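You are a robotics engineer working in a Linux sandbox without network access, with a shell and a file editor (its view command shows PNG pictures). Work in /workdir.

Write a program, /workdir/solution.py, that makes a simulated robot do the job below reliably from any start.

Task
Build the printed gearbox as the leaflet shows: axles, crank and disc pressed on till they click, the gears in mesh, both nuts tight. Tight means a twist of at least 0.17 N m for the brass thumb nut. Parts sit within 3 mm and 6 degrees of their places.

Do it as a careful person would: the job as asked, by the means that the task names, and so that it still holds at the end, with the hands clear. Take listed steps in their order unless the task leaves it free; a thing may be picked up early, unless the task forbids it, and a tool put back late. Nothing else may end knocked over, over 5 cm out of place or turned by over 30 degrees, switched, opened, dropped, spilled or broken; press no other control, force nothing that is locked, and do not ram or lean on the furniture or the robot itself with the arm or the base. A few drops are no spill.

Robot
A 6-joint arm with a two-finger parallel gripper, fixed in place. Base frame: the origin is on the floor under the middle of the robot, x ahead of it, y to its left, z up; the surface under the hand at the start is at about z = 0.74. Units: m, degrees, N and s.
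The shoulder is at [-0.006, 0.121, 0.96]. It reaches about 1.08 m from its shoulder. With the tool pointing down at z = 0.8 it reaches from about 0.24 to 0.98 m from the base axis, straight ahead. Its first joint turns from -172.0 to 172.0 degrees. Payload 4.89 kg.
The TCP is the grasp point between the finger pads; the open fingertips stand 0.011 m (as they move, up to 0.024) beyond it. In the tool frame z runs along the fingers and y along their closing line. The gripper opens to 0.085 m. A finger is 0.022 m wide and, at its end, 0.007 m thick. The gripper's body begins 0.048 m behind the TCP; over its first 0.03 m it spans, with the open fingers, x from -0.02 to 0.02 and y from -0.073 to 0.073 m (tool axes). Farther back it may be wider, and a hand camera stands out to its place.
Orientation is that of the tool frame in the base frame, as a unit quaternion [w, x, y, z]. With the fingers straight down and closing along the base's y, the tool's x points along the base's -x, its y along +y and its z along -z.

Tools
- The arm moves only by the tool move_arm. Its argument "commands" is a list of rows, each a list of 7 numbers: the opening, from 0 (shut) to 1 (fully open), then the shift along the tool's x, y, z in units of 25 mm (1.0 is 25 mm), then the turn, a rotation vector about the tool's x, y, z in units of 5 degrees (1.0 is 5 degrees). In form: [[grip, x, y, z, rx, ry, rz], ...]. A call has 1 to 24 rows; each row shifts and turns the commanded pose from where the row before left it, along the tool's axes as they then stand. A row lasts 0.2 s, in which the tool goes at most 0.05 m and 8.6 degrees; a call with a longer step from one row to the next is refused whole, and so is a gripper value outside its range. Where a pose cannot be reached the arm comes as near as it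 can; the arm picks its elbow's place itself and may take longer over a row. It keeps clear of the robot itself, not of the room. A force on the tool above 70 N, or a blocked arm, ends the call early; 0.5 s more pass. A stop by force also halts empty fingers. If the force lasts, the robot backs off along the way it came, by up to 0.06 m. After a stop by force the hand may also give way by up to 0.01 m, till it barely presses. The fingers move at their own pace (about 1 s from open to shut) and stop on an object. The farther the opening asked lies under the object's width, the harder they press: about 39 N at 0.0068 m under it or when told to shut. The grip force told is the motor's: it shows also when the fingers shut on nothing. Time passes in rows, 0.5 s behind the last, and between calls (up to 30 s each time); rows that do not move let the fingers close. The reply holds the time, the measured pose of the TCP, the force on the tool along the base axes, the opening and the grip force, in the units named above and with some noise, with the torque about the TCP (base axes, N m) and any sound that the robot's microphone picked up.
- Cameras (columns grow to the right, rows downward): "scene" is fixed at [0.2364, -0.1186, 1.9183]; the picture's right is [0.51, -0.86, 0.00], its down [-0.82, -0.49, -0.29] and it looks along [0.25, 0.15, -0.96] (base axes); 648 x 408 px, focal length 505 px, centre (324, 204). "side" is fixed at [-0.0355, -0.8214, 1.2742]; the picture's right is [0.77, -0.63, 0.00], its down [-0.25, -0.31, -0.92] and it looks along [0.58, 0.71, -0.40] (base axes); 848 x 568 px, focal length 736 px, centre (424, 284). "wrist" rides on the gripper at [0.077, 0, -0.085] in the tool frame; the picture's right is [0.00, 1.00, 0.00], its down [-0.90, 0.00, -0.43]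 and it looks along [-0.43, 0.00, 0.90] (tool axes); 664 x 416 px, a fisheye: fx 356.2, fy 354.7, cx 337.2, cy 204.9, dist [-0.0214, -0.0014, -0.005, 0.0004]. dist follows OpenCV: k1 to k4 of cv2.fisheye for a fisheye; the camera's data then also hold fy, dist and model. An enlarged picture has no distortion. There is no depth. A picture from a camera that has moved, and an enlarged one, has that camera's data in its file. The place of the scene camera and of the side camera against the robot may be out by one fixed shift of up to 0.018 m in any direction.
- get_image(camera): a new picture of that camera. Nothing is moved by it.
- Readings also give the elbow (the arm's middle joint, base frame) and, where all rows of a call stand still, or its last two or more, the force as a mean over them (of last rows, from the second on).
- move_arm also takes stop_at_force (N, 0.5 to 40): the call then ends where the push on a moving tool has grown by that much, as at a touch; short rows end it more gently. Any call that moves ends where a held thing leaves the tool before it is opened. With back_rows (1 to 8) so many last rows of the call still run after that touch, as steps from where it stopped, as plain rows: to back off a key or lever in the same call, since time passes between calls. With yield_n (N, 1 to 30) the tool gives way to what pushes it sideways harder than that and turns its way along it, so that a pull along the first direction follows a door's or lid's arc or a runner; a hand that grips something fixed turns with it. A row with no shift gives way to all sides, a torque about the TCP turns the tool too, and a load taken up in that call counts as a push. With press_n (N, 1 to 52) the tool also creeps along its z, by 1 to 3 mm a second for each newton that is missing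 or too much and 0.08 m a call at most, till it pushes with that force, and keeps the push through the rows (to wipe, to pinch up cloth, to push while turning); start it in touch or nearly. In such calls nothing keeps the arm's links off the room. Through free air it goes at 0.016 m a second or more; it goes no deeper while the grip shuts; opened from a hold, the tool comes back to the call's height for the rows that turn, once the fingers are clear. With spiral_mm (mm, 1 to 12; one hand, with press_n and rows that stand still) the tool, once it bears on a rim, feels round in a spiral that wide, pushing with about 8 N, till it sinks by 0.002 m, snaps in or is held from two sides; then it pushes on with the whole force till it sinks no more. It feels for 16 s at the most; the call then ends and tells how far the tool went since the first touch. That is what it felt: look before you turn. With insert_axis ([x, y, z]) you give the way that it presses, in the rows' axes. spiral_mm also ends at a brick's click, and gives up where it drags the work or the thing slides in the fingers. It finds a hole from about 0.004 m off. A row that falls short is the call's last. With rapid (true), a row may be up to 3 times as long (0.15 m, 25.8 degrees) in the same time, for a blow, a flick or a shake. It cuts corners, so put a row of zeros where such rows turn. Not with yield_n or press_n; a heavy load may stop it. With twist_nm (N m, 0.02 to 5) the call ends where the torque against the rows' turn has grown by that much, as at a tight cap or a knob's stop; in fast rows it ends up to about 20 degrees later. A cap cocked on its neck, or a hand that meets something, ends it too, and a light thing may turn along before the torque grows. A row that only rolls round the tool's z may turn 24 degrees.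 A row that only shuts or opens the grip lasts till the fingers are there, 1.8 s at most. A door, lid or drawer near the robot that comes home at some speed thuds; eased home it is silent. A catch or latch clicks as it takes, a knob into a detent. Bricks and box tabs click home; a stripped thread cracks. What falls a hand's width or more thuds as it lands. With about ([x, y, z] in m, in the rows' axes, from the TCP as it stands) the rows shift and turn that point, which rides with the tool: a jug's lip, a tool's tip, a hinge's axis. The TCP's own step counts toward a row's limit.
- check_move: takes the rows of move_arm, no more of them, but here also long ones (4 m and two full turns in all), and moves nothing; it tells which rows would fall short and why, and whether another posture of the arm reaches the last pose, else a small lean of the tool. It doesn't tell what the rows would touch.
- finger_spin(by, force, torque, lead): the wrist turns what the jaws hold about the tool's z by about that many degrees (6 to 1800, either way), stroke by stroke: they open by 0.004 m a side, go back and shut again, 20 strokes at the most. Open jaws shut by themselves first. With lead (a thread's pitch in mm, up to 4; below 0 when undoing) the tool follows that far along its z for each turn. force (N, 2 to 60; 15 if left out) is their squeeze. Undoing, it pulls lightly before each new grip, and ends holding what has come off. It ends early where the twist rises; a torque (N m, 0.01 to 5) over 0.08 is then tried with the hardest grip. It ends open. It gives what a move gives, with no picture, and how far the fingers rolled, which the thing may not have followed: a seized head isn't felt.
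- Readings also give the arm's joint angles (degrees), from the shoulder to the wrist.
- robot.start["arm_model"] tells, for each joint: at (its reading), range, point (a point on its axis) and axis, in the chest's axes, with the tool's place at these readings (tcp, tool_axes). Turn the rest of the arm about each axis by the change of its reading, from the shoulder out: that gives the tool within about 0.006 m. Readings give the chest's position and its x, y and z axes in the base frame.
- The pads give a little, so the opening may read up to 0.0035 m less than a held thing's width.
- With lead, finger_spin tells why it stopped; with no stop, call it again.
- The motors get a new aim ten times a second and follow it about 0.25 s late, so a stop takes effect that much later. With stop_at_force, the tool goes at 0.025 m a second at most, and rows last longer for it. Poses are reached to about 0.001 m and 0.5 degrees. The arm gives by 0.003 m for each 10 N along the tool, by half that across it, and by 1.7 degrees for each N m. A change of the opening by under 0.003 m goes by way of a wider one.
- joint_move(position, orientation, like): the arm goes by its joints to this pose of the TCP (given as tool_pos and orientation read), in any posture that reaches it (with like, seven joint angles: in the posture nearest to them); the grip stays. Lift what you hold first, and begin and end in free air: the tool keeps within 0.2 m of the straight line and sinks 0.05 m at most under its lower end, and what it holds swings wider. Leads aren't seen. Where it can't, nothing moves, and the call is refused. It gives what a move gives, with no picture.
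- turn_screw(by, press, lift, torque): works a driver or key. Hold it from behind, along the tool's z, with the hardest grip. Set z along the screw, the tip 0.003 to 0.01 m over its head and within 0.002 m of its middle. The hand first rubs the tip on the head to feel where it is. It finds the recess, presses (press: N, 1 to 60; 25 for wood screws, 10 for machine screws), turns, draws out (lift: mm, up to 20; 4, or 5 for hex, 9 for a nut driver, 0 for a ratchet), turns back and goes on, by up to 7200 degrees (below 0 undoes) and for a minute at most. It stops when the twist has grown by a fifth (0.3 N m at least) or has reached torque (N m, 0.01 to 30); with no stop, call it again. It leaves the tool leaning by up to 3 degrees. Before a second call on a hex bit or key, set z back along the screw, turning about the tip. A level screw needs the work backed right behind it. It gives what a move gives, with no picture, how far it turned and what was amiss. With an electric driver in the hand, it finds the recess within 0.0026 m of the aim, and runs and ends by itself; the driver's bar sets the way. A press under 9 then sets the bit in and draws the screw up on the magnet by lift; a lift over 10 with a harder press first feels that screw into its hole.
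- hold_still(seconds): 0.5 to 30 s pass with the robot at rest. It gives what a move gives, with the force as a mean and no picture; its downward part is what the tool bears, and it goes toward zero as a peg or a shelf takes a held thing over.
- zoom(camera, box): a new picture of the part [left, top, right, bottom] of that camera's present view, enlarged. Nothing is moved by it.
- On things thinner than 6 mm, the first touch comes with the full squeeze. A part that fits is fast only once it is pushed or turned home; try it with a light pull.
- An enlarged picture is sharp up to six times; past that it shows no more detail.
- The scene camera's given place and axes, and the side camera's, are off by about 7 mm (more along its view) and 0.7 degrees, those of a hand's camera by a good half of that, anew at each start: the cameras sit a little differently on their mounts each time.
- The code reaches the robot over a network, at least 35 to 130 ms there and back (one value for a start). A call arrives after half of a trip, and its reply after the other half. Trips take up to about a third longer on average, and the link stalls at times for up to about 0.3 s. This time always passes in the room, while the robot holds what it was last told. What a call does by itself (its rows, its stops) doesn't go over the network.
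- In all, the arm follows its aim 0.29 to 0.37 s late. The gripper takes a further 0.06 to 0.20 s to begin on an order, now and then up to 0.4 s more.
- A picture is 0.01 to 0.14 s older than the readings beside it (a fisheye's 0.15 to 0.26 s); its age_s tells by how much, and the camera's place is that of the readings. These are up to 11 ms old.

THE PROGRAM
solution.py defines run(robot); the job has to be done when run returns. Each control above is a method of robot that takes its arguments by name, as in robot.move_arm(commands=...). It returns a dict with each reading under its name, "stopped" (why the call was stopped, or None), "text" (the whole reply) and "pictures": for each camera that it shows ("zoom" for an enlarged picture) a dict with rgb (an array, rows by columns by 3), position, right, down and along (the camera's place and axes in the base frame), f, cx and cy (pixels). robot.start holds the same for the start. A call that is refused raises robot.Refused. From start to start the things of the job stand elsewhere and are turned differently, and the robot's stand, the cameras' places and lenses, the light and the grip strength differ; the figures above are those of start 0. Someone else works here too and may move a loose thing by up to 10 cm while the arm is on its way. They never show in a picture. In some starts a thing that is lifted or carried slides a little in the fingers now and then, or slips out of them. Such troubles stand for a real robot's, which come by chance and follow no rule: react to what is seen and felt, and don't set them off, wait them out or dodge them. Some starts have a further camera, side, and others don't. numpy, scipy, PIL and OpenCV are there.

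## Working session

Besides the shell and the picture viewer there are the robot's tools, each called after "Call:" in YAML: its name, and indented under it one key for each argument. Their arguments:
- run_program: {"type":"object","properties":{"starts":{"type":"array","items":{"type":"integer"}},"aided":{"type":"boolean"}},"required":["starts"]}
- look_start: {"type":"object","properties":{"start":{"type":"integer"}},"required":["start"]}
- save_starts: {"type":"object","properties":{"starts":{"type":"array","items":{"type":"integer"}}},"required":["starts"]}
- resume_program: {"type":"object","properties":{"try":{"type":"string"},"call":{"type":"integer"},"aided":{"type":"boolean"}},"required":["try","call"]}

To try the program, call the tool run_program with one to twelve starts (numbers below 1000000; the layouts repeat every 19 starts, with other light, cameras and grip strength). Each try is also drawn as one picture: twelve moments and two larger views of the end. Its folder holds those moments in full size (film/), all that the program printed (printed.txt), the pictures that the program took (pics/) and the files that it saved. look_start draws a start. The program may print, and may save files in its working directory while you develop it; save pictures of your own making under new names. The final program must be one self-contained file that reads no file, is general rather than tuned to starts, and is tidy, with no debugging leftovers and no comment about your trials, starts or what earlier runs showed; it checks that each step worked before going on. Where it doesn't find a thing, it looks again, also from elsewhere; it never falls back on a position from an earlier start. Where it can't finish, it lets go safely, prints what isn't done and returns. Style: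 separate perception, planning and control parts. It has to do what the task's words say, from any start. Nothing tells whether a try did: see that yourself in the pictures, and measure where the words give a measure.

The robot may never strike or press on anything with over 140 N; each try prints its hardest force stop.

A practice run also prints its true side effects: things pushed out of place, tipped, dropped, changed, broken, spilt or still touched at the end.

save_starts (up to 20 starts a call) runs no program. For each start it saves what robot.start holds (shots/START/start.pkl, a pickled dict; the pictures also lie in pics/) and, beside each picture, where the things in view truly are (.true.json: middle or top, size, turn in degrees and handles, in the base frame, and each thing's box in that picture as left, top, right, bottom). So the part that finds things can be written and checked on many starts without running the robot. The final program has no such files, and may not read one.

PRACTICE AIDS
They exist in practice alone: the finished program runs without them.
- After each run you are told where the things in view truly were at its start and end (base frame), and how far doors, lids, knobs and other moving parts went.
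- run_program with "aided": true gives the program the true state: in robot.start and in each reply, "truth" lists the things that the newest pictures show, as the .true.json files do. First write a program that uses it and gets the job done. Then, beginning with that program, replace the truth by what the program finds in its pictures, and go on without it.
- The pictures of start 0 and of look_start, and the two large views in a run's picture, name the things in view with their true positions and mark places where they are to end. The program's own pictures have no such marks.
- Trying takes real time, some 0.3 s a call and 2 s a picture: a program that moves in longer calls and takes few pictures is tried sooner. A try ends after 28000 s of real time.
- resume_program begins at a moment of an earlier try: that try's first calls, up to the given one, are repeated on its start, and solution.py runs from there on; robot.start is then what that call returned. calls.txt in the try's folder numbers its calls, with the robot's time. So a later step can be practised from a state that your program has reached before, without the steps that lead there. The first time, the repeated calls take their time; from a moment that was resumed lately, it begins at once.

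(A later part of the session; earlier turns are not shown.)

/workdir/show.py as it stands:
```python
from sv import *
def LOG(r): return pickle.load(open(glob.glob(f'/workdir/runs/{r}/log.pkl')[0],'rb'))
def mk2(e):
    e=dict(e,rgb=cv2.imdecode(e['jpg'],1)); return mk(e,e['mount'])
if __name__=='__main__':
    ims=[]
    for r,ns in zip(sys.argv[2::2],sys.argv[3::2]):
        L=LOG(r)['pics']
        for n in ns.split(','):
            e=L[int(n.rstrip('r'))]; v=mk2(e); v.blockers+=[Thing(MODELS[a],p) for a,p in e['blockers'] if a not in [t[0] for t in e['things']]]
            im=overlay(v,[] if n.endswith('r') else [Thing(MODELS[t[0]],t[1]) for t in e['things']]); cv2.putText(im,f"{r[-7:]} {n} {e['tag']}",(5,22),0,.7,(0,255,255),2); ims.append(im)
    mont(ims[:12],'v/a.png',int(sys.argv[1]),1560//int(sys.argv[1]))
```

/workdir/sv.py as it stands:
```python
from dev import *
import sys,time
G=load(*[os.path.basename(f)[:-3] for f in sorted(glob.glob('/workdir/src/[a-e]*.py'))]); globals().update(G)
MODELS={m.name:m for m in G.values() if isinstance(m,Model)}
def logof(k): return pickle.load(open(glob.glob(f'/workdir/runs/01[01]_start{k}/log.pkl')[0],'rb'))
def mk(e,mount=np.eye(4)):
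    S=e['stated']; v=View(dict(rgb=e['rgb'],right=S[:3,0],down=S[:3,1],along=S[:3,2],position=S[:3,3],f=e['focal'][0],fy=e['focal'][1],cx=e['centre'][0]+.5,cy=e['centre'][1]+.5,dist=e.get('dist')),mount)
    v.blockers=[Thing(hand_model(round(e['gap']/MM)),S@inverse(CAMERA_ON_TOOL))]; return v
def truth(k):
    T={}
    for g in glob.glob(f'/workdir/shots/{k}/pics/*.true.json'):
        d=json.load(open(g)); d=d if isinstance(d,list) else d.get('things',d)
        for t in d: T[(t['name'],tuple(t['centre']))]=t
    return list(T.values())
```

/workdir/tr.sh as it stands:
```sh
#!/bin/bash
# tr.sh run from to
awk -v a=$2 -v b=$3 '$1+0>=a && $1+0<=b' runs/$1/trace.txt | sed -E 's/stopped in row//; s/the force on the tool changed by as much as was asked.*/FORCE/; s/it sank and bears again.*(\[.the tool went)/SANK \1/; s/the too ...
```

Call:
run_program:
  starts: [0,2,5,9,13,14,16,17]
  aided: true

```text
start 0: the program ran to its end; ended at 1363 s after 735 calls; force stops 0; side effects: none; picture: runs/020_start0/film.png
truly, at the start (base frame, m): gearbox base middle [0.403, -0.026, 0.785], turned 21.0 degrees; short spacer middle [0.369, 0.182, 0.744], turned 33.0 degrees; medium spacer middle [0.342, 0.268, 0.749], turned -43.0 degrees; long spacer middle [0.703, 0.104, 0.753], turned 81.0 degrees; medium spacer middle [0.425, 0.09, 0.749], turned 151.0 degrees; short spacer middle [0.526, 0.104, 0.744], turned -123.0 degrees; orange tall pinion middle [0.689, 0.014, 0.773], turned 88.0 degrees; blue double gear middle [0.674, -0.499, 0.749], turned 120.0 degrees; green double gear middle [0.692, -0.065, 0.749], turned -59.0 degrees; red output gear middle [0.587, -0.27, 0.765], turned -106.0 degrees; bridge bar middle [0.695, -0.274, 0.762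], turned -88.0 degrees; bridge pillar middle [0.654, 0.487, 0.763], turned 56.0 degrees; bridge pillar middle [0.57, 0.525, 0.763], turned -86.0 degrees; steel axle middle [0.666, 0.395, 0.781], turned -90.0 degrees; steel axle middle [0.666, 0.335, 0.781], turned -90.0 degrees; steel axle middle [0.666, 0.275, 0.781], turned -90.0 degrees
truly, at the end (base frame, m): gearbox base middle [0.401, -0.025, 0.785], turned 21.0 degrees; short spacer middle [0.419, -0.018, 0.802], turned 36.0 degrees; medium spacer middle [0.383, -0.032, 0.798], turned -53.0 degrees; long spacer middle [0.456, -0.005, 0.775], turned 101.0 degrees; medium spacer middle [0.419, -0.019, 0.771], turned 171.0 degrees; short spacer middle [0.383, -0.033, 0.766], turned -99.0 degrees; orange tall pinion middle [0.346, -0.046, 0.795], turned 127.0 degrees; blue double gear middle [0.383, -0.032, 0.78], turned -180.0 degrees; green double gear middle [0.419, -0.018, 0.789], turned -27.0 degrees; red output gear middle [0.456, -0.005, 0.808], turned -55.0 degrees; bridge bar middle [0.401, -0.026, 0.812], turned 21.0 degrees; bridge pillar middle [0.303, -0.062, 0.785], turned 48.0 degrees; bridge pillar middle [0.498, 0.011, 0.785], turned -95.0 degrees; steel axle middle [0.456, -0.005, 0.783], turned -85.0 degrees; steel axle middle [0.419, -0.019, 0.783], turned -85.0 degrees; steel axle middle [0.383, -0.032, 0.783], turned -84.0 degrees
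756 INDUCED DROP bridge bar 25 mm aside
760 the bridge bar at x = 0 mm: it slipped out of the fingers
1000 INDUCED DROP thumb nut 0 mm aside
1004 the thumb nut at x = -104 mm: it slipped out of the fingers
1206 INDUCED DROP disc 2 mm aside
1210 the disc at x = 58 mm: it slipped out of the fingers
1300 the disc at x = 58 mm: it is no longer where it was
1363 The gearbox is built.

start 2: the program ran to its end; ended at 1647 s after 912 calls; force stops 0; side effects: none; picture: runs/020_start2/film.png
truly, at the start (base frame, m): gearbox base middle [0.544, 0.06, 0.785], turned -1.0 degrees; short spacer middle [0.543, 0.426, 0.744], turned 61.0 degrees; medium spacer middle [0.721, 0.452, 0.755], turned -15.0 degrees; long spacer middle [0.821, 0.023, 0.753], turned 104.0 degrees; medium spacer middle [0.929, 0.437, 0.749], turned 45.0 degrees; short spacer middle [0.637, 0.317, 0.75], turned -82.0 degrees; orange tall pinion middle [0.707, -0.121, 0.779], turned 1.0 degrees; blue double gear middle [0.746, -0.436, 0.749], turned -154.0 degrees; green double gear middle [0.76, -0.019, 0.749], turned -173.0 degrees; red output gear middle [0.528, -0.198, 0.759], turned -104.0 degrees; bridge bar middle [0.778, -0.235, 0.762], turned -90.0 degrees; bridge pillar middle [0.814, 0.11, 0.763], turned 74.0 degrees; bridge pillar middle [0.65, 0.564, 0.763], turned 176.0 degrees; steel axle middle [0.763, 0.435, 0.781], turned -91.0 degrees; steel axle middle [0.762, 0.375, 0.781], turned -91.0 degrees; steel axle middle [0.76, 0.315, 0.781], turned -91.0 degrees
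truly, at the end (base frame, m): gearbox base middle [0.543, 0.061, 0.785], turned -1.0 degrees; short spacer middle [0.563, 0.061, 0.802], turned 83.0 degrees; medium spacer middle [0.562, 0.06, 0.771], turned -33.0 degrees; long spacer middle [0.601, 0.06, 0.775], turned 117.0 degrees; medium spacer middle [0.523, 0.061, 0.798], turned 59.0 degrees; short spacer middle [0.524, 0.061, 0.766], turned -98.0 degrees; orange tall pinion middle [0.485, 0.062, 0.795], turned 30.0 degrees; blue double gear middle [0.524, 0.061, 0.78], turned -111.0 degrees; green double gear middle [0.563, 0.06, 0.789], turned -160.0 degrees; red output gear middle [0.602, 0.06, 0.808], turned -65.0 degrees; bridge bar middle [0.543, 0.061, 0.812], turned -1.0 degrees; bridge pillar middle [0.647, 0.06, 0.785], turned 115.0 degrees; bridge pillar middle [0.439, 0.063, 0.785], turned 146.0 degrees; steel axle middle [0.601, 0.06, 0.783], turned -104.0 degrees; steel axle middle [0.563, 0.061, 0.783], turned -107.0 degrees; steel axle middle [0.524, 0.061, 0.783], turned -107.0 degrees
539 INDUCED DROP pillar 20 mm aside
542 the pillar at x = -104 mm: it slipped out of the fingers
688 the pillar at x = 104 mm: it is no longer where it was
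777 INDUCED DROP pillar 3 mm aside
781 the pillar at x = 104 mm: it slipped out of the fingers
925 the medium spacer at x = -19 mm: it is no longer where it was
930 the medium spacer at x = -19 mm: it is no longer where it was
1028 INDUCED DROP short spacer 32 mm aside
1032 the short spacer at x = 19 mm: it slipped out of the fingers
1119 INDUCED DROP bridge bar 10 mm aside
1123 the bridge bar at x = 0 mm: it slipped out of the fingers
1217 INDUCED DROP thumb nut 2 mm aside
1220 the thumb nut at x = -104 mm: it slipped out of the fingers
1466 INDUCED DROP crank 2 mm aside
1470 the crank at x = -58 mm: it slipped out of the fingers
1647 Stopped: no crank was found
1647 Not done: the crank at x = -58 mm, the disc at x = 58 mm

start 5: the program ran to its end; ended at 508 s after 305 calls; force stops 0; side effects: gb gear0 on the floor; picture: runs/020_start5/film.png
truly, at the start (base frame, m): gearbox base middle [0.539, -0.282, 0.785], turned -34.0 degrees; short spacer middle [0.823, -0.349, 0.75], turned -27.0 degrees; medium spacer middle [0.609, -0.103, 0.749], turned -92.0 degrees; long spacer middle [0.785, -0.4, 0.753], turned 6.0 degrees; medium spacer middle [0.773, 0.012, 0.749], turned -137.0 degrees; short spacer middle [0.967, -0.393, 0.744], turned -134.0 degrees; orange tall pinion middle [0.558, -0.713, 0.773], turned -55.0 degrees; blue double gear middle [0.216, -0.684, 0.749], turned 140.0 degrees; green double gear middle [0.669, -0.489, 0.749], turned 169.0 degrees; red output gear middle [0.301, -0.443, 0.759], turned 95.0 degrees; bridge bar middle [0.49, -0.681, 0.762], turned -135.0 degrees; bridge pillar middle [0.705, -0.08, 0.763], turned -38.0 degrees; bridge pillar middle [0.841, -0.094, 0.769], turned -62.0 degrees; steel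 axle middle [0.962, -0.192, 0.781], turned -135.0 degrees; steel axle middle [0.92, -0.234, 0.781], turned -135.0 degrees; steel axle middle [0.878, -0.276, 0.781], turned -135.0 degrees
truly, at the end (base frame, m): gearbox base middle [0.539, -0.282, 0.785], turned -34.0 degrees; short spacer middle [0.523, -0.271, 0.766], turned -105.0 degrees; medium spacer middle [0.555, -0.292, 0.771], turned -96.0 degrees; long spacer middle [0.587, -0.314, 0.775], turned 18.0 degrees; medium spacer middle [0.773, 0.012, 0.749], turned -137.0 degrees; short spacer middle [0.967, -0.393, 0.744], turned -134.0 degrees; orange tall pinion middle [0.259, 0.844, 0.012], turned 28.0 degrees; blue double gear middle [0.216, -0.684, 0.749], turned 140.0 degrees; green double gear middle [0.669, -0.489, 0.749], turned 169.0 degrees; red output gear middle [0.301, -0.443, 0.759], turned 95.0 degrees; bridge bar middle [0.49, -0.681, 0.762], turned -135.0 degrees; bridge pillar middle [0.705, -0.08, 0.763], turned -38.0 degrees; bridge pillar middle [0.841, -0.094, 0.769], turned -62.0 degrees; steel axle middle [0.587, -0.314, 0.783], turned -153.0 degrees; steel axle middle [0.555, -0.293, 0.783], turned -134.0 degrees; steel axle middle [0.522, -0.271, 0.783], turned -138.0 degrees
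356 INDUCED DROP pinion 23 mm aside
360 the pinion at x = -58 mm: it slipped out of the fingers
508 Stopped: no pinion was found
508 Not done: the pinion at x = -58 mm, the blue gear at x = -19 mm, the green gear at x = 19 mm, the output gear at x = 58 mm, the pillar at x = -104 mm, the pillar at x = 104 mm, the medium spacer at x = -19 mm, the short spacer at x = 19 mm, the bridge bar at x = 0 mm, the thumb nut at x = -104 mm, the thumb nut at x = 104 mm, the crank at x = -58 mm, the disc at x = 58 mm

start 9: the program ran to its end; ended at 1528 s after 853 calls; force stops 0; side effects: none; picture: runs/020_start9/film.png
truly, at the start (base frame, m): gearbox base middle [0.504, 0.052, 0.785], turned 63.0 degrees; short spacer middle [0.443, 0.493, 0.744], turned -179.0 degrees; medium spacer middle [0.635, 0.486, 0.755], turned 154.0 degrees; long spacer middle [0.45, 0.554, 0.753], turned -75.0 degrees; medium spacer middle [0.409, 0.341, 0.749], turned 146.0 degrees; short spacer middle [0.599, 0.377, 0.75], turned -84.0 degrees; orange tall pinion middle [0.746, -0.265, 0.773], turned -78.0 degrees; blue double gear middle [0.306, -0.234, 0.749], turned -119.0 degrees; green double gear middle [0.707, 0.027, 0.749], turned -105.0 degrees; red output gear middle [0.541, -0.239, 0.765], turned -114.0 degrees; bridge bar middle [0.678, -0.235, 0.762], turned -90.0 degrees; bridge pillar middle [0.625, 0.417, 0.769], turned -54.0 degrees; bridge pillar middle [0.422, 0.391, 0.763], turned -152.0 degrees; steel axle middle [0.666, 0.445, 0.781], turned -90.0 degrees; steel axle middle [0.666, 0.385, 0.781], turned -90.0 degrees; steel axle middle [0.666, 0.325, 0.781], turned -90.0 degrees
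truly, at the end (base frame, m): gearbox base middle [0.502, 0.052, 0.785], turned 63.0 degrees; short spacer middle [0.511, 0.07, 0.802], turned -159.0 degrees; medium spacer middle [0.493, 0.035, 0.798], turned -102.0 degrees; long spacer middle [0.529, 0.104, 0.776], turned -57.0 degrees; medium spacer middle [0.511, 0.07, 0.771], turned 179.0 degrees; short spacer middle [0.493, 0.035, 0.766], turned -81.0 degrees; orange tall pinion middle [0.476, 0.001, 0.795], turned 20.0 degrees; blue double gear middle [0.494, 0.035, 0.78], turned 14.0 degrees; green double gear middle [0.511, 0.07, 0.789], turned -38.0 degrees; red output gear middle [0.53, 0.104, 0.809], turned -15.0 degrees; bridge bar middle [0.503, 0.053, 0.812], turned 62.0 degrees; bridge pillar middle [0.55, 0.144, 0.785], turned -1.0 degrees; bridge pillar middle [0.455, -0.04, 0.785], turned -120.0 degrees; steel axle middle [0.529, 0.104, 0.783], turned -60.0 degrees; steel axle middle [0.511, 0.069, 0.783], turned -43.0 degrees; steel axle middle [0.494, 0.035, 0.783], turned -41.0 degrees
637 INDUCED DROP medium spacer 15 mm aside
641 the medium spacer at x = -19 mm: it slipped out of the fingers
839 INDUCED DROP bridge bar 26 mm aside
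842 the bridge bar at x = 0 mm: it slipped out of the fingers
928 the thumb nut at x = -104 mm: it slipped out of the fingers
980 INDUCED DROP thumb nut 2 mm aside
984 the thumb nut at x = -104 mm: it slipped out of the fingers
1114 INDUCED DROP thumb nut 2 mm aside
1118 the thumb nut at x = 104 mm: it slipped out of the fingers
1289 INDUCED DROP crank 6 mm aside
1293 the crank at x = -58 mm: it slipped out of the fingers
1528 The gearbox is built.

start 13: the program ran to its end; ended at 1398 s after 770 calls; force stops 0; side effects: none; picture: runs/020_start13/film.png
truly, at the start (base frame, m): gearbox base middle [0.624, 0.17, 0.785], turned -89.0 degrees; short spacer middle [0.596, 0.481, 0.75], turned 93.0 degrees; medium spacer middle [0.78, 0.28, 0.749], turned -148.0 degrees; long spacer middle [0.55, 0.435, 0.759], turned -139.0 degrees; medium spacer middle [0.787, 0.327, 0.749], turned 176.0 degrees; short spacer middle [0.725, 0.254, 0.744], turned -25.0 degrees; orange tall pinion middle [0.658, -0.153, 0.779], turned 115.0 degrees; blue double gear middle [0.833, -0.137, 0.749], turned 133.0 degrees; green double gear middle [0.392, -0.149, 0.749], turned -59.0 degrees; red output gear middle [0.667, -0.083, 0.765], turned -6.0 degrees; bridge bar middle [0.728, -0.135, 0.762], turned -90.0 degrees; bridge pillar middle [0.549, 0.207, 0.763], turned 21.0 degrees; bridge pillar middle [0.555, 0.396, 0.769], turned -121.0 degrees; steel axle middle [0.716, 0.545, 0.781], turned -90.0 degrees; steel axle middle [0.716, 0.485, 0.781], turned -90.0 degrees; steel axle middle [0.716, 0.425, 0.781], turned -90.0 degrees
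truly, at the end (base frame, m): gearbox base middle [0.624, 0.17, 0.785], turned -89.0 degrees; short spacer middle [0.624, 0.151, 0.802], turned 154.0 degrees; medium spacer middle [0.624, 0.151, 0.771], turned -73.0 degrees; long spacer middle [0.625, 0.112, 0.775], turned 56.0 degrees; medium spacer middle [0.624, 0.189, 0.798], turned -108.0 degrees; short spacer middle [0.624, 0.189, 0.766], turned 51.0 degrees; orange tall pinion middle [0.623, 0.228, 0.795], turned -135.0 degrees; blue double gear middle [0.624, 0.189, 0.78], turned -124.0 degrees; green double gear middle [0.624, 0.15, 0.789], turned -102.0 degrees; red output gear middle [0.625, 0.112, 0.808], turned -83.0 degrees; bridge bar middle [0.624, 0.169, 0.812], turned 90.0 degrees; bridge pillar middle [0.623, 0.274, 0.785], turned 96.0 degrees; bridge pillar middle [0.625, 0.066, 0.785], turned 120.0 degrees; steel axle middle [0.624, 0.112, 0.783], turned 151.0 degrees; steel axle middle [0.624, 0.15, 0.783], turned -29.0 degrees; steel axle middle [0.623, 0.189, 0.783], turned -29.0 degrees
778 INDUCED DROP thumb nut 11 mm aside
782 the thumb nut at x = -104 mm: it slipped out of the fingers
871 the thumb nut at x = -104 mm: it is no longer where it was
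877 the thumb nut at x = -104 mm: it is no longer where it was
963 INDUCED DROP thumb nut 32 mm aside
966 the thumb nut at x = 104 mm: it slipped out of the fingers
1080 INDUCED DROP crank 21 mm aside
1084 the crank at x = -58 mm: it slipped out of the fingers
1249 INDUCED DROP disc 22 mm aside
1253 the disc at x = 58 mm: it slipped out of the fingers
1342 the disc at x = 58 mm: it is no longer where it was
1398 The gearbox is built.

start 14: the program ran to its end; ended at 1996 s after 1052 calls; force stops 0; side effects: none; picture: runs/020_start14/film.png
truly, at the start (base frame, m): gearbox base middle [0.686, 0.098, 0.785], turned -90.0 degrees; short spacer middle [0.585, 0.408, 0.75], turned -175.0 degrees; medium spacer middle [0.771, 0.546, 0.755], turned 126.0 degrees; long spacer middle [0.78, 0.595, 0.753], turned 32.0 degrees; medium spacer middle [0.981, 0.376, 0.749], turned -94.0 degrees; short spacer middle [0.721, 0.417, 0.75], turned -148.0 degrees; orange tall pinion middle [0.667, -0.065, 0.779], turned -52.0 degrees; blue double gear middle [0.703, -0.275, 0.755], turned -90.0 degrees; green double gear middle [0.52, -0.075, 0.749], turned -109.0 degrees; red output gear middle [0.522, -0.258, 0.759], turned 81.0 degrees; bridge bar middle [0.778, -0.185, 0.762], turned -90.0 degrees; bridge pillar middle [0.922, 0.371, 0.763], turned 100.0 degrees; bridge pillar middle [0.631, 0.283, 0.769], turned -70.0 degrees; steel axle middle [0.748, 0.507, 0.781], turned -89.0 degrees; steel axle middle [0.75, 0.447, 0.781], turned -89.0 degrees; steel axle middle [0.751, 0.387, 0.781], turned -89.0 degrees
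truly, at the end (base frame, m): gearbox base middle [0.685, 0.098, 0.785], turned -90.0 degrees; short spacer middle [0.686, 0.078, 0.802], turned 94.0 degrees; medium spacer middle [0.686, 0.078, 0.771], turned 2.0 degrees; long spacer middle [0.686, 0.039, 0.775], turned -78.0 degrees; medium spacer middle [0.686, 0.117, 0.798], turned 100.0 degrees; short spacer middle [0.685, 0.117, 0.766], turned 132.0 degrees; orange tall pinion middle [0.685, 0.155, 0.795], turned 8.0 degrees; blue double gear middle [0.685, 0.117, 0.78], turned -40.0 degrees; green double gear middle [0.685, 0.078, 0.789], turned -111.0 degrees; red output gear middle [0.686, 0.039, 0.808], turned -164.0 degrees; bridge bar middle [0.686, 0.097, 0.812], turned -89.0 degrees; bridge pillar middle [0.687, -0.007, 0.785], turned -106.0 degrees; bridge pillar middle [0.685, 0.202, 0.785], turned 45.0 degrees; steel axle middle [0.686, 0.039, 0.783], turned 152.0 degrees; steel axle middle [0.686, 0.078, 0.783], turned 151.0 degrees; steel axle middle [0.685, 0.117, 0.783], turned 167.0 degrees
478 INDUCED DROP blue gear 37 mm aside
482 the blue gear at x = -19 mm: it slipped out of the fingers
570 INDUCED DROP green gear 17 mm aside
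574 the green gear at x = 19 mm: it slipped out of the fingers
678 the green gear at x = 19 mm: it is no longer where it was
761 INDUCED DROP output gear 39 mm aside
764 the output gear at x = 58 mm: it slipped out of the fingers
844 the output gear at x = 58 mm: the fingers met something
874 the output gear at x = 58 mm: the fingers did not shut on it as they should
992 the output gear at x = 58 mm: it is no longer where it was
1030 the output gear at x = 58 mm: the fingers met something
1035 the output gear at x = 58 mm: it is no longer where it was
1144 INDUCED DROP pillar 1 mm aside
1148 the pillar at x = -104 mm: it slipped out of the fingers
1200 INDUCED DROP pillar 33 mm aside
1204 the pillar at x = 104 mm: it slipped out of the fingers
1393 INDUCED DROP medium spacer 3 mm aside
1397 the medium spacer at x = -19 mm: it slipped out of the fingers
1572 INDUCED DROP thumb nut 0 mm aside
1576 the thumb nut at x = -104 mm: it slipped out of the fingers
1670 INDUCED DROP thumb nut 19 mm aside
1674 the thumb nut at x = 104 mm: it slipped out of the fingers
1792 INDUCED DROP crank 7 mm aside
1795 the crank at x = -58 mm: it slipped out of the fingers
1957 INDUCED DROP disc 2 mm aside
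1961 the disc at x = 58 mm: it slipped out of the fingers
1996 The gearbox is built.

start 16: the program ran to its end; ended at 1277 s after 702 calls; force stops 0; side effects: gb nut0 is still touched; picture: runs/020_start16/film.png
truly, at the start (base frame, m): gearbox base middle [0.47, 0.0, 0.785], turned -41.0 degrees; short spacer middle [0.365, 0.332, 0.744], turned 169.0 degrees; medium spacer middle [0.739, 0.082, 0.749], turned -163.0 degrees; long spacer middle [0.701, 0.175, 0.759], turned -74.0 degrees; medium spacer middle [0.592, 0.432, 0.755], turned 64.0 degrees; short spacer middle [0.877, 0.309, 0.744], turned -178.0 degrees; orange tall pinion middle [0.694, -0.08, 0.773], turned -105.0 degrees; blue double gear middle [0.419, -0.294, 0.749], turned -83.0 degrees; green double gear middle [0.588, -0.381, 0.755], turned -123.0 degrees; red output gear middle [0.825, -0.268, 0.759], turned -46.0 degrees; bridge bar middle [0.678, -0.285, 0.762], turned -90.0 degrees; bridge pillar middle [0.54, 0.181, 0.769], turned -72.0 degrees; bridge pillar middle [0.643, 0.368, 0.769], turned -116.0 degrees; steel axle middle [0.674, 0.397, 0.781], turned -89.0 degrees; steel axle middle [0.675, 0.337, 0.781], turned -89.0 degrees; steel axle middle [0.676, 0.277, 0.781], turned -89.0 degrees
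truly, at the end (base frame, m): gearbox base middle [0.469, 0.0, 0.785], turned -41.0 degrees; short spacer middle [0.455, 0.013, 0.766], turned 99.0 degrees; medium spacer middle [0.484, -0.012, 0.771], turned 156.0 degrees; long spacer middle [0.513, -0.037, 0.775], turned -100.0 degrees; medium spacer middle [0.455, 0.013, 0.798], turned -68.0 degrees; short spacer middle [0.484, -0.012, 0.802], turned 97.0 degrees; orange tall pinion middle [0.425, 0.039, 0.795], turned -131.0 degrees; blue double gear middle [0.455, 0.013, 0.78], turned -55.0 degrees; green double gear middle [0.484, -0.012, 0.789], turned -120.0 degrees; red output gear middle [0.513, -0.037, 0.808], turned -59.0 degrees; bridge bar middle [0.469, 0.001, 0.812], turned -41.0 degrees; bridge pillar middle [0.39, 0.069, 0.785], turned -113.0 degrees; bridge pillar middle [0.548, -0.068, 0.785], turned -172.0 degrees; steel axle middle [0.513, -0.038, 0.783], turned -145.0 degrees; steel axle middle [0.484, -0.012, 0.783], turned -145.0 degrees; steel axle middle [0.454, 0.013, 0.783], turned -145.0 degrees
684 INDUCED DROP bridge bar 2 mm aside
688 the bridge bar at x = 0 mm: it slipped out of the fingers
765 the thumb nut at x = -104 mm: it slipped out of the fingers
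803 INDUCED DROP thumb nut 3 mm aside
806 the thumb nut at x = -104 mm: it slipped out of the fingers
1277 Stopped: no thumb nut was found
1277 Not done: the thumb nut at x = 104 mm, the crank at x = -58 mm, the disc at x = 58 mm

start 17: the program ran to its end; ended at 1639 s after 829 calls; force stops 0; side effects: gb nut0 on the floor; picture: runs/020_start17/film.png
truly, at the start (base frame, m): gearbox base middle [0.636, 0.017, 0.785], turned 100.0 degrees; short spacer middle [0.869, 0.325, 0.744], turned 170.0 degrees; medium spacer middle [1.011, 0.394, 0.749], turned -148.0 degrees; long spacer middle [0.6, 0.403, 0.753], turned 37.0 degrees; medium spacer middle [0.58, 0.285, 0.749], turned 157.0 degrees; short spacer middle [0.726, 0.266, 0.75], turned -147.0 degrees; orange tall pinion middle [0.52, -0.331, 0.773], turned 124.0 degrees; blue double gear middle [0.764, -0.288, 0.755], turned -96.0 degrees; green double gear middle [0.522, -0.131, 0.749], turned 35.0 degrees; red output gear middle [0.832, 0.051, 0.759], turned -27.0 degrees; bridge bar middle [0.828, -0.285, 0.762], turned -90.0 degrees; bridge pillar middle [0.52, 0.154, 0.763], turned -130.0 degrees; bridge pillar middle [0.937, 0.346, 0.763], turned 80.0 degrees; steel axle middle [0.816, 0.395, 0.781], turned -90.0 degrees; steel axle middle [0.816, 0.335, 0.781], turned -90.0 degrees; steel axle middle [0.816, 0.275, 0.781], turned -90.0 degrees
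truly, at the end (base frame, m): gearbox base middle [0.635, 0.018, 0.785], turned 100.0 degrees; short spacer middle [0.632, 0.037, 0.802], turned 144.0 degrees; medium spacer middle [0.639, -0.001, 0.798], turned -26.0 degrees; long spacer middle [0.625, 0.075, 0.775], turned -83.0 degrees; medium spacer middle [0.632, 0.037, 0.771], turned 64.0 degrees; short spacer middle [0.638, -0.001, 0.766], turned 117.0 degrees; orange tall pinion middle [0.645, -0.04, 0.795], turned 100.0 degrees; blue double gear middle [0.639, -0.002, 0.78], turned -150.0 degrees; green double gear middle [0.632, 0.036, 0.789], turned -4.0 degrees; red output gear middle [0.625, 0.075, 0.808], turned -103.0 degrees; bridge bar middle [0.635, 0.017, 0.812], turned -81.0 degrees; bridge pillar middle [0.653, -0.085, 0.785], turned 152.0 degrees; bridge pillar middle [0.617, 0.12, 0.785], turned 18.0 degrees; steel axle middle [0.625, 0.075, 0.783], turned 175.0 degrees; steel axle middle [0.632, 0.037, 0.783], turned -24.0 degrees; steel axle middle [0.639, -0.002, 0.783], turned 175.0 degrees
181 the axle at x = 19 mm: it slipped out of the fingers
314 the axle at x = 19 mm: it is no longer where it was
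769 INDUCED DROP pillar 1 mm aside
773 the pillar at x = -104 mm: it slipped out of the fingers
828 INDUCED DROP pillar 22 mm aside
832 the pillar at x = 104 mm: it slipped out of the fingers
1007 INDUCED DROP medium spacer 3 mm aside
1011 the medium spacer at x = -19 mm: it slipped out of the fingers
1158 INDUCED DROP short spacer 28 mm aside
1162 the short spacer at x = 19 mm: it slipped out of the fingers
1255 INDUCED DROP bridge bar 1 mm aside
1259 the bridge bar at x = 0 mm: it slipped out of the fingers
1292 INDUCED DROP thumb nut 12 mm aside
1295 the thumb nut at x = -104 mm: it slipped out of the fingers
1427 INDUCED DROP thumb nut 24 mm aside
1431 the thumb nut at x = 104 mm: it slipped out of the fingers
1639 Stopped: no thumb nut was found
1639 Not done: the thumb nut at x = 104 mm, the crank at x = -58 mm, the disc at x = 58 mm
```

```bash
cd /workdir; ./tr.sh 020_start2 1466 1650 200 | grep -v "send<" | grep -v "scan<" | head -40; ./tr.sh 020_start16 760 1300 200 | grep -v "scan<" | grep -v "send<travel" | head -150
```

```text
 1469.7 !! the crank at x = -58 mm: it slipped out of the fingers
 1474.5 pic 249 on_pin
 1474.5 base True base [543.2 61.5 738.2] yaw -0.8 tilt 0.0 m 0.92
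 1474.5 on pin crank [-0. -0.1 8.8] yaw -161.7 m 0.23
 1478.9 pic 250 on_pin
 1478.9 base True base [542.8 62. 738.2] yaw -1.0 tilt 0.0 m 0.77
 1478.9 on pin crank [0. 0. 0.1] yaw -74.3 m 0.16
 1486.4 pic 251 on_pin
 1486.4 base True base [543.3 60.1 738.2] yaw -1.5 tilt 0.0 m 0.68
 1486.4 on pin crank [-0. -0. 9.6] yaw 18.7 m 0.19
 1499.5 resting 0s 
 1499.5 stray 4s 
 1518.5 resting 1s 
 1518.5 stray 10s 
 1563.3 resting 1s 
 1563.3 stray 0s 
 1596.8 resting 0s 
 1596.8 stray 5s 
 1636.5 resting 0s 
 1636.5 stray 4s 
 1647.1 !! Stopped: no crank was found
 1647.1 !! Not done: the crank at x = -58 mm, the disc at x = 58 mm
 761.5 send<grasp [654.1 -13.3 765.9] F [0.9, -0.1, -0.3] Mz -0.01 gap 0.0386 0.0 
 763.1 send<set_fingers [654.4 -13.5 765.1] F [0.2, -0.3, -0.2] Mz 0.0 gap 0.0247 31.3 
 763.1 pic 132 grasp<fetch
 763.1 in hand thumb nut moved [0. 0.2 0. ] tilt 0.0 m 0.75 (was 0.77)
 765.3 send<fetch [653.7 -13.5 795.7] held@[147.1 109.7 8.8] F [-0.8, 0.0, 0.2] Mz -0.04 gap 0.0002 26.1 5: the held thing left the tool; the commanded pose is now the measured one
 765.3 !! the thumb nut at x = -104 mm: it slipped out of the fingers
 766.8 send<set_fingers [653.8 -13.5 795.7] F [-0.1, -0.2, 0.7] Mz 0.01 gap 0.0098 0.1 
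 768.7 send<rise [653.5 -13.3 865.1] F [0.2, -0.3, 0.1] Mz -0.02 gap 0.0098 0.0 
 770.9 send<set_fingers [653.5 -13.3 865. ] F [0.0, 0.0, -0.6] Mz -0.01 gap 0.0853 0.1 
 781.1 resting 0s thumb nut [654. -16. 745.] 0.78
 785.0 pic 136 close_up<examine
 785.0 fit thumb nut [654.4 -15.9 739.2] yaw 0.0 tilt 0.0 m 0.75
 787.5 pic 137 close_up<examine
 787.5 fit thumb nut [654.4 -15.9 739.2] yaw 0.0 tilt 0.0 m 0.76
 787.5 pic 138 revisit<choose
 787.5 grip 0s pitch 0 yaw -15 held [ 0. 0. 25.7] w 0.025 o 0.039 direct True cost 0.1
 789.5 send<set_fingers [662.1 -15.7 848.3] F [1.0, 0.1, 0.9] Mz -0.02 gap 0.0391 0.1 
 792.3 pic 139 grasp<fetch
 792.3 refit thumb nut [654.5 -16. 739.2] yaw 0.0 tilt 0.0 m 0.76 moved [ 0.1 -0.1 0. ]
 794.1 send<grasp [653.5 -16.1 765.2] F [0.3, 0.7, -0.2] Mz 0.01 gap 0.0391 0.0 
 795.8 send<set_fingers [653.5 -16.2 765.3] F [-0.8, 0.1, 0.4] Mz 0.0 gap 0.0246 31.5 
 795.8 pic 140 grasp<fetch
 795.8 in hand thumb nut moved [-0.2 0.2 -0. ] tilt 0.0 m 0.75 (was 0.76)
 797.7 send<fetch [654.9 -16.6 794.8] held@[150.8 108.5 7.5] F [-0.1, 0.1, -0.9] Mz 0.02 gap 0.0246 31.5 
 802.8 send<_sight2 [387.9 68.3 869.4] held@[-106.9 -2. 82.1] F [0.2, 0.7, -0.2] Mz 0.02 gap 0.0246 31.2 
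 802.8 !! INDUCED DROP thumb nut 3 mm aside
 806.5 send<_sight2 [387.9 68.3 869.4] held@[-106.9 -2. 82.1] F [-0.6, 0.0, 0.0] Mz 0.0 gap 0.0004 25.9 
 806.5 !! the thumb nut at x = -104 mm: it slipped out of the fingers
 808.0 send<set_fingers [387.9 68.3 869.4] F [0.9, 0.0, -0.7] Mz 0.0 gap 0.0098 0.0 
 809.1 send<rise [387.9 68.3 869.4] F [-0.1, 0.2, 0.3] Mz 0.0 gap 0.0098 0.1 
 811.2 send<set_fingers [387.9 68.3 869.4] F [-0.6, 0.4, 0.9] Mz 0.0 gap 0.0853 0.1 
 811.2 pic 141 on_pin
 811.2 base True base [470.3 -0.1 739.2] yaw -40.7 tilt 0.0 m 0.84
 811.2 on pin thumb nut [ 0. 0. -0.4] yaw 0.0 m 0.28
 815.2 pic 142 on_pin
 815.2 base True base [470.6 -0.3 739.2] yaw -40.7 tilt 0.0 m 0.87
 815.2 on pin thumb nut [0. 0. 6.1] yaw 0.0 m 0.11
 822.1 pic 143 on_pin
 822.1 base True base [470. -0.2 739.2] yaw -40.8 tilt 0.0 m 0.70
 822.1 on pin thumb nut [ 0. -0. 5.5] yaw 0.0 m 0.14
 835.5 resting 0s 
 835.5 stray 0s 
 850.6 resting 0s 
 850.6 stray 0s 
 882.4 resting 3s thumb nut [ 468. -603. 752.] 0.44 t90
 888.5 pic 160 close_up<examine
 888.5 fit thumb nut [ 476.8 -601.2 739.2] yaw 0.0 tilt 0.0 m 0.00
 888.5 fit thumb nut [ 475.5 -600.3 751.5] yaw -269.5 tilt 90.0 m 0.00
 888.5 stray 7s 
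 931.5 resting 2s 
 931.5 stray 0s 
 968.8 resting 4s thumb nut [ 471. -601. 752.] 0.49 t90; thumb nut [672. 614. 752.] 0.43 t90; thumb nut [ 350. -601. 752.] 0.42 t90; thumb nut [700. 614. 752.] 0.42 t90; thumb nut [ 498. -601. 752.] 0
 976.8 pic 179 close_up<examine
 976.8 fit thumb nut [ 476.1 -607.6 739.2] yaw 0.0 tilt 0.0 m 0.00
 976.8 fit thumb nut [ 482.7 -590.4 751.5] yaw -97.6 tilt 90.0 m 0.01
 987.4 pic 180 close_up<examine
 987.4 fit thumb nut [667.6 620. 739.2] yaw 0.0 tilt 0.0 m 0.04
 987.4 fit thumb nut [663.6 608.1 751.5] yaw 88.7 tilt 90.0 m 0.11
 998.3 pic 181 close_up<examine
 998.3 fit thumb nut [ 336.5 -601.5 739.2] yaw 0.0 tilt 0.0 m 0.00
 998.3 fit thumb nut [ 343.5 -605.2 751.5] yaw -185.7 tilt 90.0 m 0.00
 1014.2 pic 182 close_up<examine
 1014.2 fit thumb nut [699.1 619.9 739.2] yaw 0.0 tilt 0.0 m 0.03
 1014.2 fit thumb nut [688.7 620.1 751.5] yaw -84.4 tilt 90.0 m 0.08
 1014.2 stray 12s 
 1031.4 pic 183 close_up<examine
 1031.4 fit thumb nut [370.5 205.8 739.2] yaw 0.0 tilt 0.0 m 0.75
 1031.4 pic 184 revisit<choose
 1031.4 grip 0s pitch 0 yaw 15 held [ 0. 0. 25.7] w 0.025 o 0.039 direct True cost 0.1
 1033.5 send<set_fingers [375.5 210.4 850.8] F [-1.1, 1.1, -0.9] Mz 0.03 gap 0.0392 0.1 
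 1036.5 pic 185 grasp<fetch
 1036.5 refit thumb nut [370.7 206. 739.2] yaw 0.0 tilt 0.0 m 0.74 moved [0.2 0.2 0. ]
 1038.3 send<grasp [371.8 206.7 763.8] F [0.3, -0.3, 0.0] Mz 0.0 gap 0.0392 0.1 
 1040.0 send<set_fingers [371.7 206.7 763.9] F [-0.5, 0.6, 0.6] Mz -0.02 gap 0.0242 31.7 
 1040.0 pic 186 grasp<fetch
 1040.0 in hand thumb nut moved [ 0.2 -0.1 -0. ] tilt 0.0 m 0.75 (was 0.74)
 1041.9 send<fetch [371.2 206.7 794.5] held@[-210.7 90.6 8.6] F [0.7, 0.6, -0.5] Mz 0.02 gap 0.0242 31.5 
 1045.7 pic 187 sight<_sight2
 1045.7 in hand thumb nut moved [ 0. -0. -0.3] tilt 0.0 m 0.59 (was 0.75)
 1045.7 base True base [470.1 -0.1 739.2] yaw -40.8 tilt 0.0 m 0.80
 1047.2 send<sink [392.7 67.6 861.5] held@[-104.3 0.3 75.9] F [0.5, 0.1, 0.4] Mz -0.01 gap 0.0242 31.4 
 1048.5 send<sink [392.9 66.8 856.8] held@[-103.7 0.1 71.2] F [1.5, 0.0, 0.2] Mz 0.04 gap 0.0242 31.4 
 1050.6 send<lower [392.4 66.8 845.7] held@[-104.1 -0.3 60.1] F [0.4, 0.5, 1.3] Mz 0.02 gap 0.0242 31.8 7: FORCE
 1051.7 send<fasten [392.4 66.8 845.7] held@[-104.1 -0.3 60.1] F [0.7, -0.3, 0.6] Mz 0.01 gap 0.0242 32.5 
 1080.9 spin<_tighten [390.8 68.1 844.8] F [-0.5, -0.2, -0.7] Mz 0.02 gap 0.0374 0.0 ['fingers rolled: 360.0', 'strokes: 4'] 
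 1082.5 send<set_fingers [390.9 68.1 844.8] F [0.2, -0.7, 0.5] Mz 0.01 gap 0.0473 0.1 
 1084.0 send<rise [391.5 67.7 876.4] F [0.7, 0.3, 1.1] Mz -0.02 gap 0.0473 0.0 
 1085.7 send<set_fingers [391.5 67.7 876.4] F [-0.5, 0.9, -0.2] Mz 0.01 gap 0.0852 0.1 
 1085.7 pic 188 on_pin<inspect
 1085.7 base True base [469.9 -0. 739.2] yaw -40.7 tilt 0.0 m 0.86
 1085.7 on pin thumb nut [0. 0.1 5.6] yaw 0.0 m 0.66
 1085.7 ===== 17 the thumb nut at x = 104 mm
 1097.6 resting 0s 
 1097.6 stray 0s 
 1114.7 resting 0s 
 1114.7 stray 0s 
 1146.7 resting 4s thumb nut [ 483. -607. 745.] 0.42
 1155.7 pic 205 close_up<examine
 1155.7 fit thumb nut [ 477.1 -602.1 739.2] yaw 0.0 tilt 0.0 m 0.00
 1155.7 stray 3s 
 1194.4 resting 3s 
 1194.4 stray 2s 
 1232.5 resting 5s thumb nut [ 471. -601. 752.] 0.52 t90; thumb nut [736. 616. 752.] 0.47 t90; thumb nut [575. 620. 745.] 0.41; thumb nut [665. 613. 752.] 0.41 t90; thumb nut [631. 615. 752.] 0.41 t90
 1240.9 pic 224 close_up<examine
 1240.9 fit thumb nut [ 476.5 -602. 739.2] yaw 0.0 tilt 0.0 m 0.00
 1240.9 fit thumb nut [ 475.9 -603.9 751.5] yaw -253.1 tilt 90.0 m 0.00
 1253.0 pic 225 close_up<examine
 1253.0 fit thumb nut [746.5 621.2 739.2] yaw 0.0 tilt 0.0 m 0.02
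 1253.0 fit thumb nut [732.1 627.1 751.5] yaw -49.7 tilt 90.0 m 0.02
 1255.3 pic 226 close_up<examine
 1255.3 fit thumb nut [563.8 619.8 739.2] yaw 0.0 tilt 0.0 m 0.07
 1257.4 pic 227 close_up<examine
 1257.4 fit thumb nut [675.6 620. 739.2] yaw 0.0 tilt 0.0 m 0.06
 1257.4 fit thumb nut [663.7 607.8 751.5] yaw 87.5 tilt 90.0 m 0.11
 1257.4 stray 13s 
 1271.4 send<rise [669.5 619.6 855.4] F [0.1, 0.0, -0.1] Mz 0.01 gap 0.0852 0.0 
 1272.5 send<set_fingers [669.5 619.6 855.4] F [-0.1, 0.0, 0.3] Mz 0.02 gap 0.0852 0.0 
 1273.7 send<set_fingers [669.5 619.6 855.4] F [-0.1, 0.2, 0.2] Mz -0.03 gap 0.0852 0.1 
 1276.0 send<rise [671.1 619.3 950.9] F [-0.3, -0.8, -0.7] Mz 0.01 gap 0.0852 0.0 
 1277.1 send<set_fingers [671.1 619.3 950.7] F [-0.5, 0.2, -0.8] Mz 0.0 gap 0.0852 0.0 
 1277.1 !! Stopped: no thumb nut was found
 1277.1 !! Not done: the thumb nut at x = 104 mm, the crank at x = -58 mm, the disc at x = 58 mm
```

```bash
cd /workdir; python show.py 4 020_start16 141r,142r,143r,144r,148r,227r 020_start2 249r,250r,251r,252r,256r,257r
```

```text
(no output)
```

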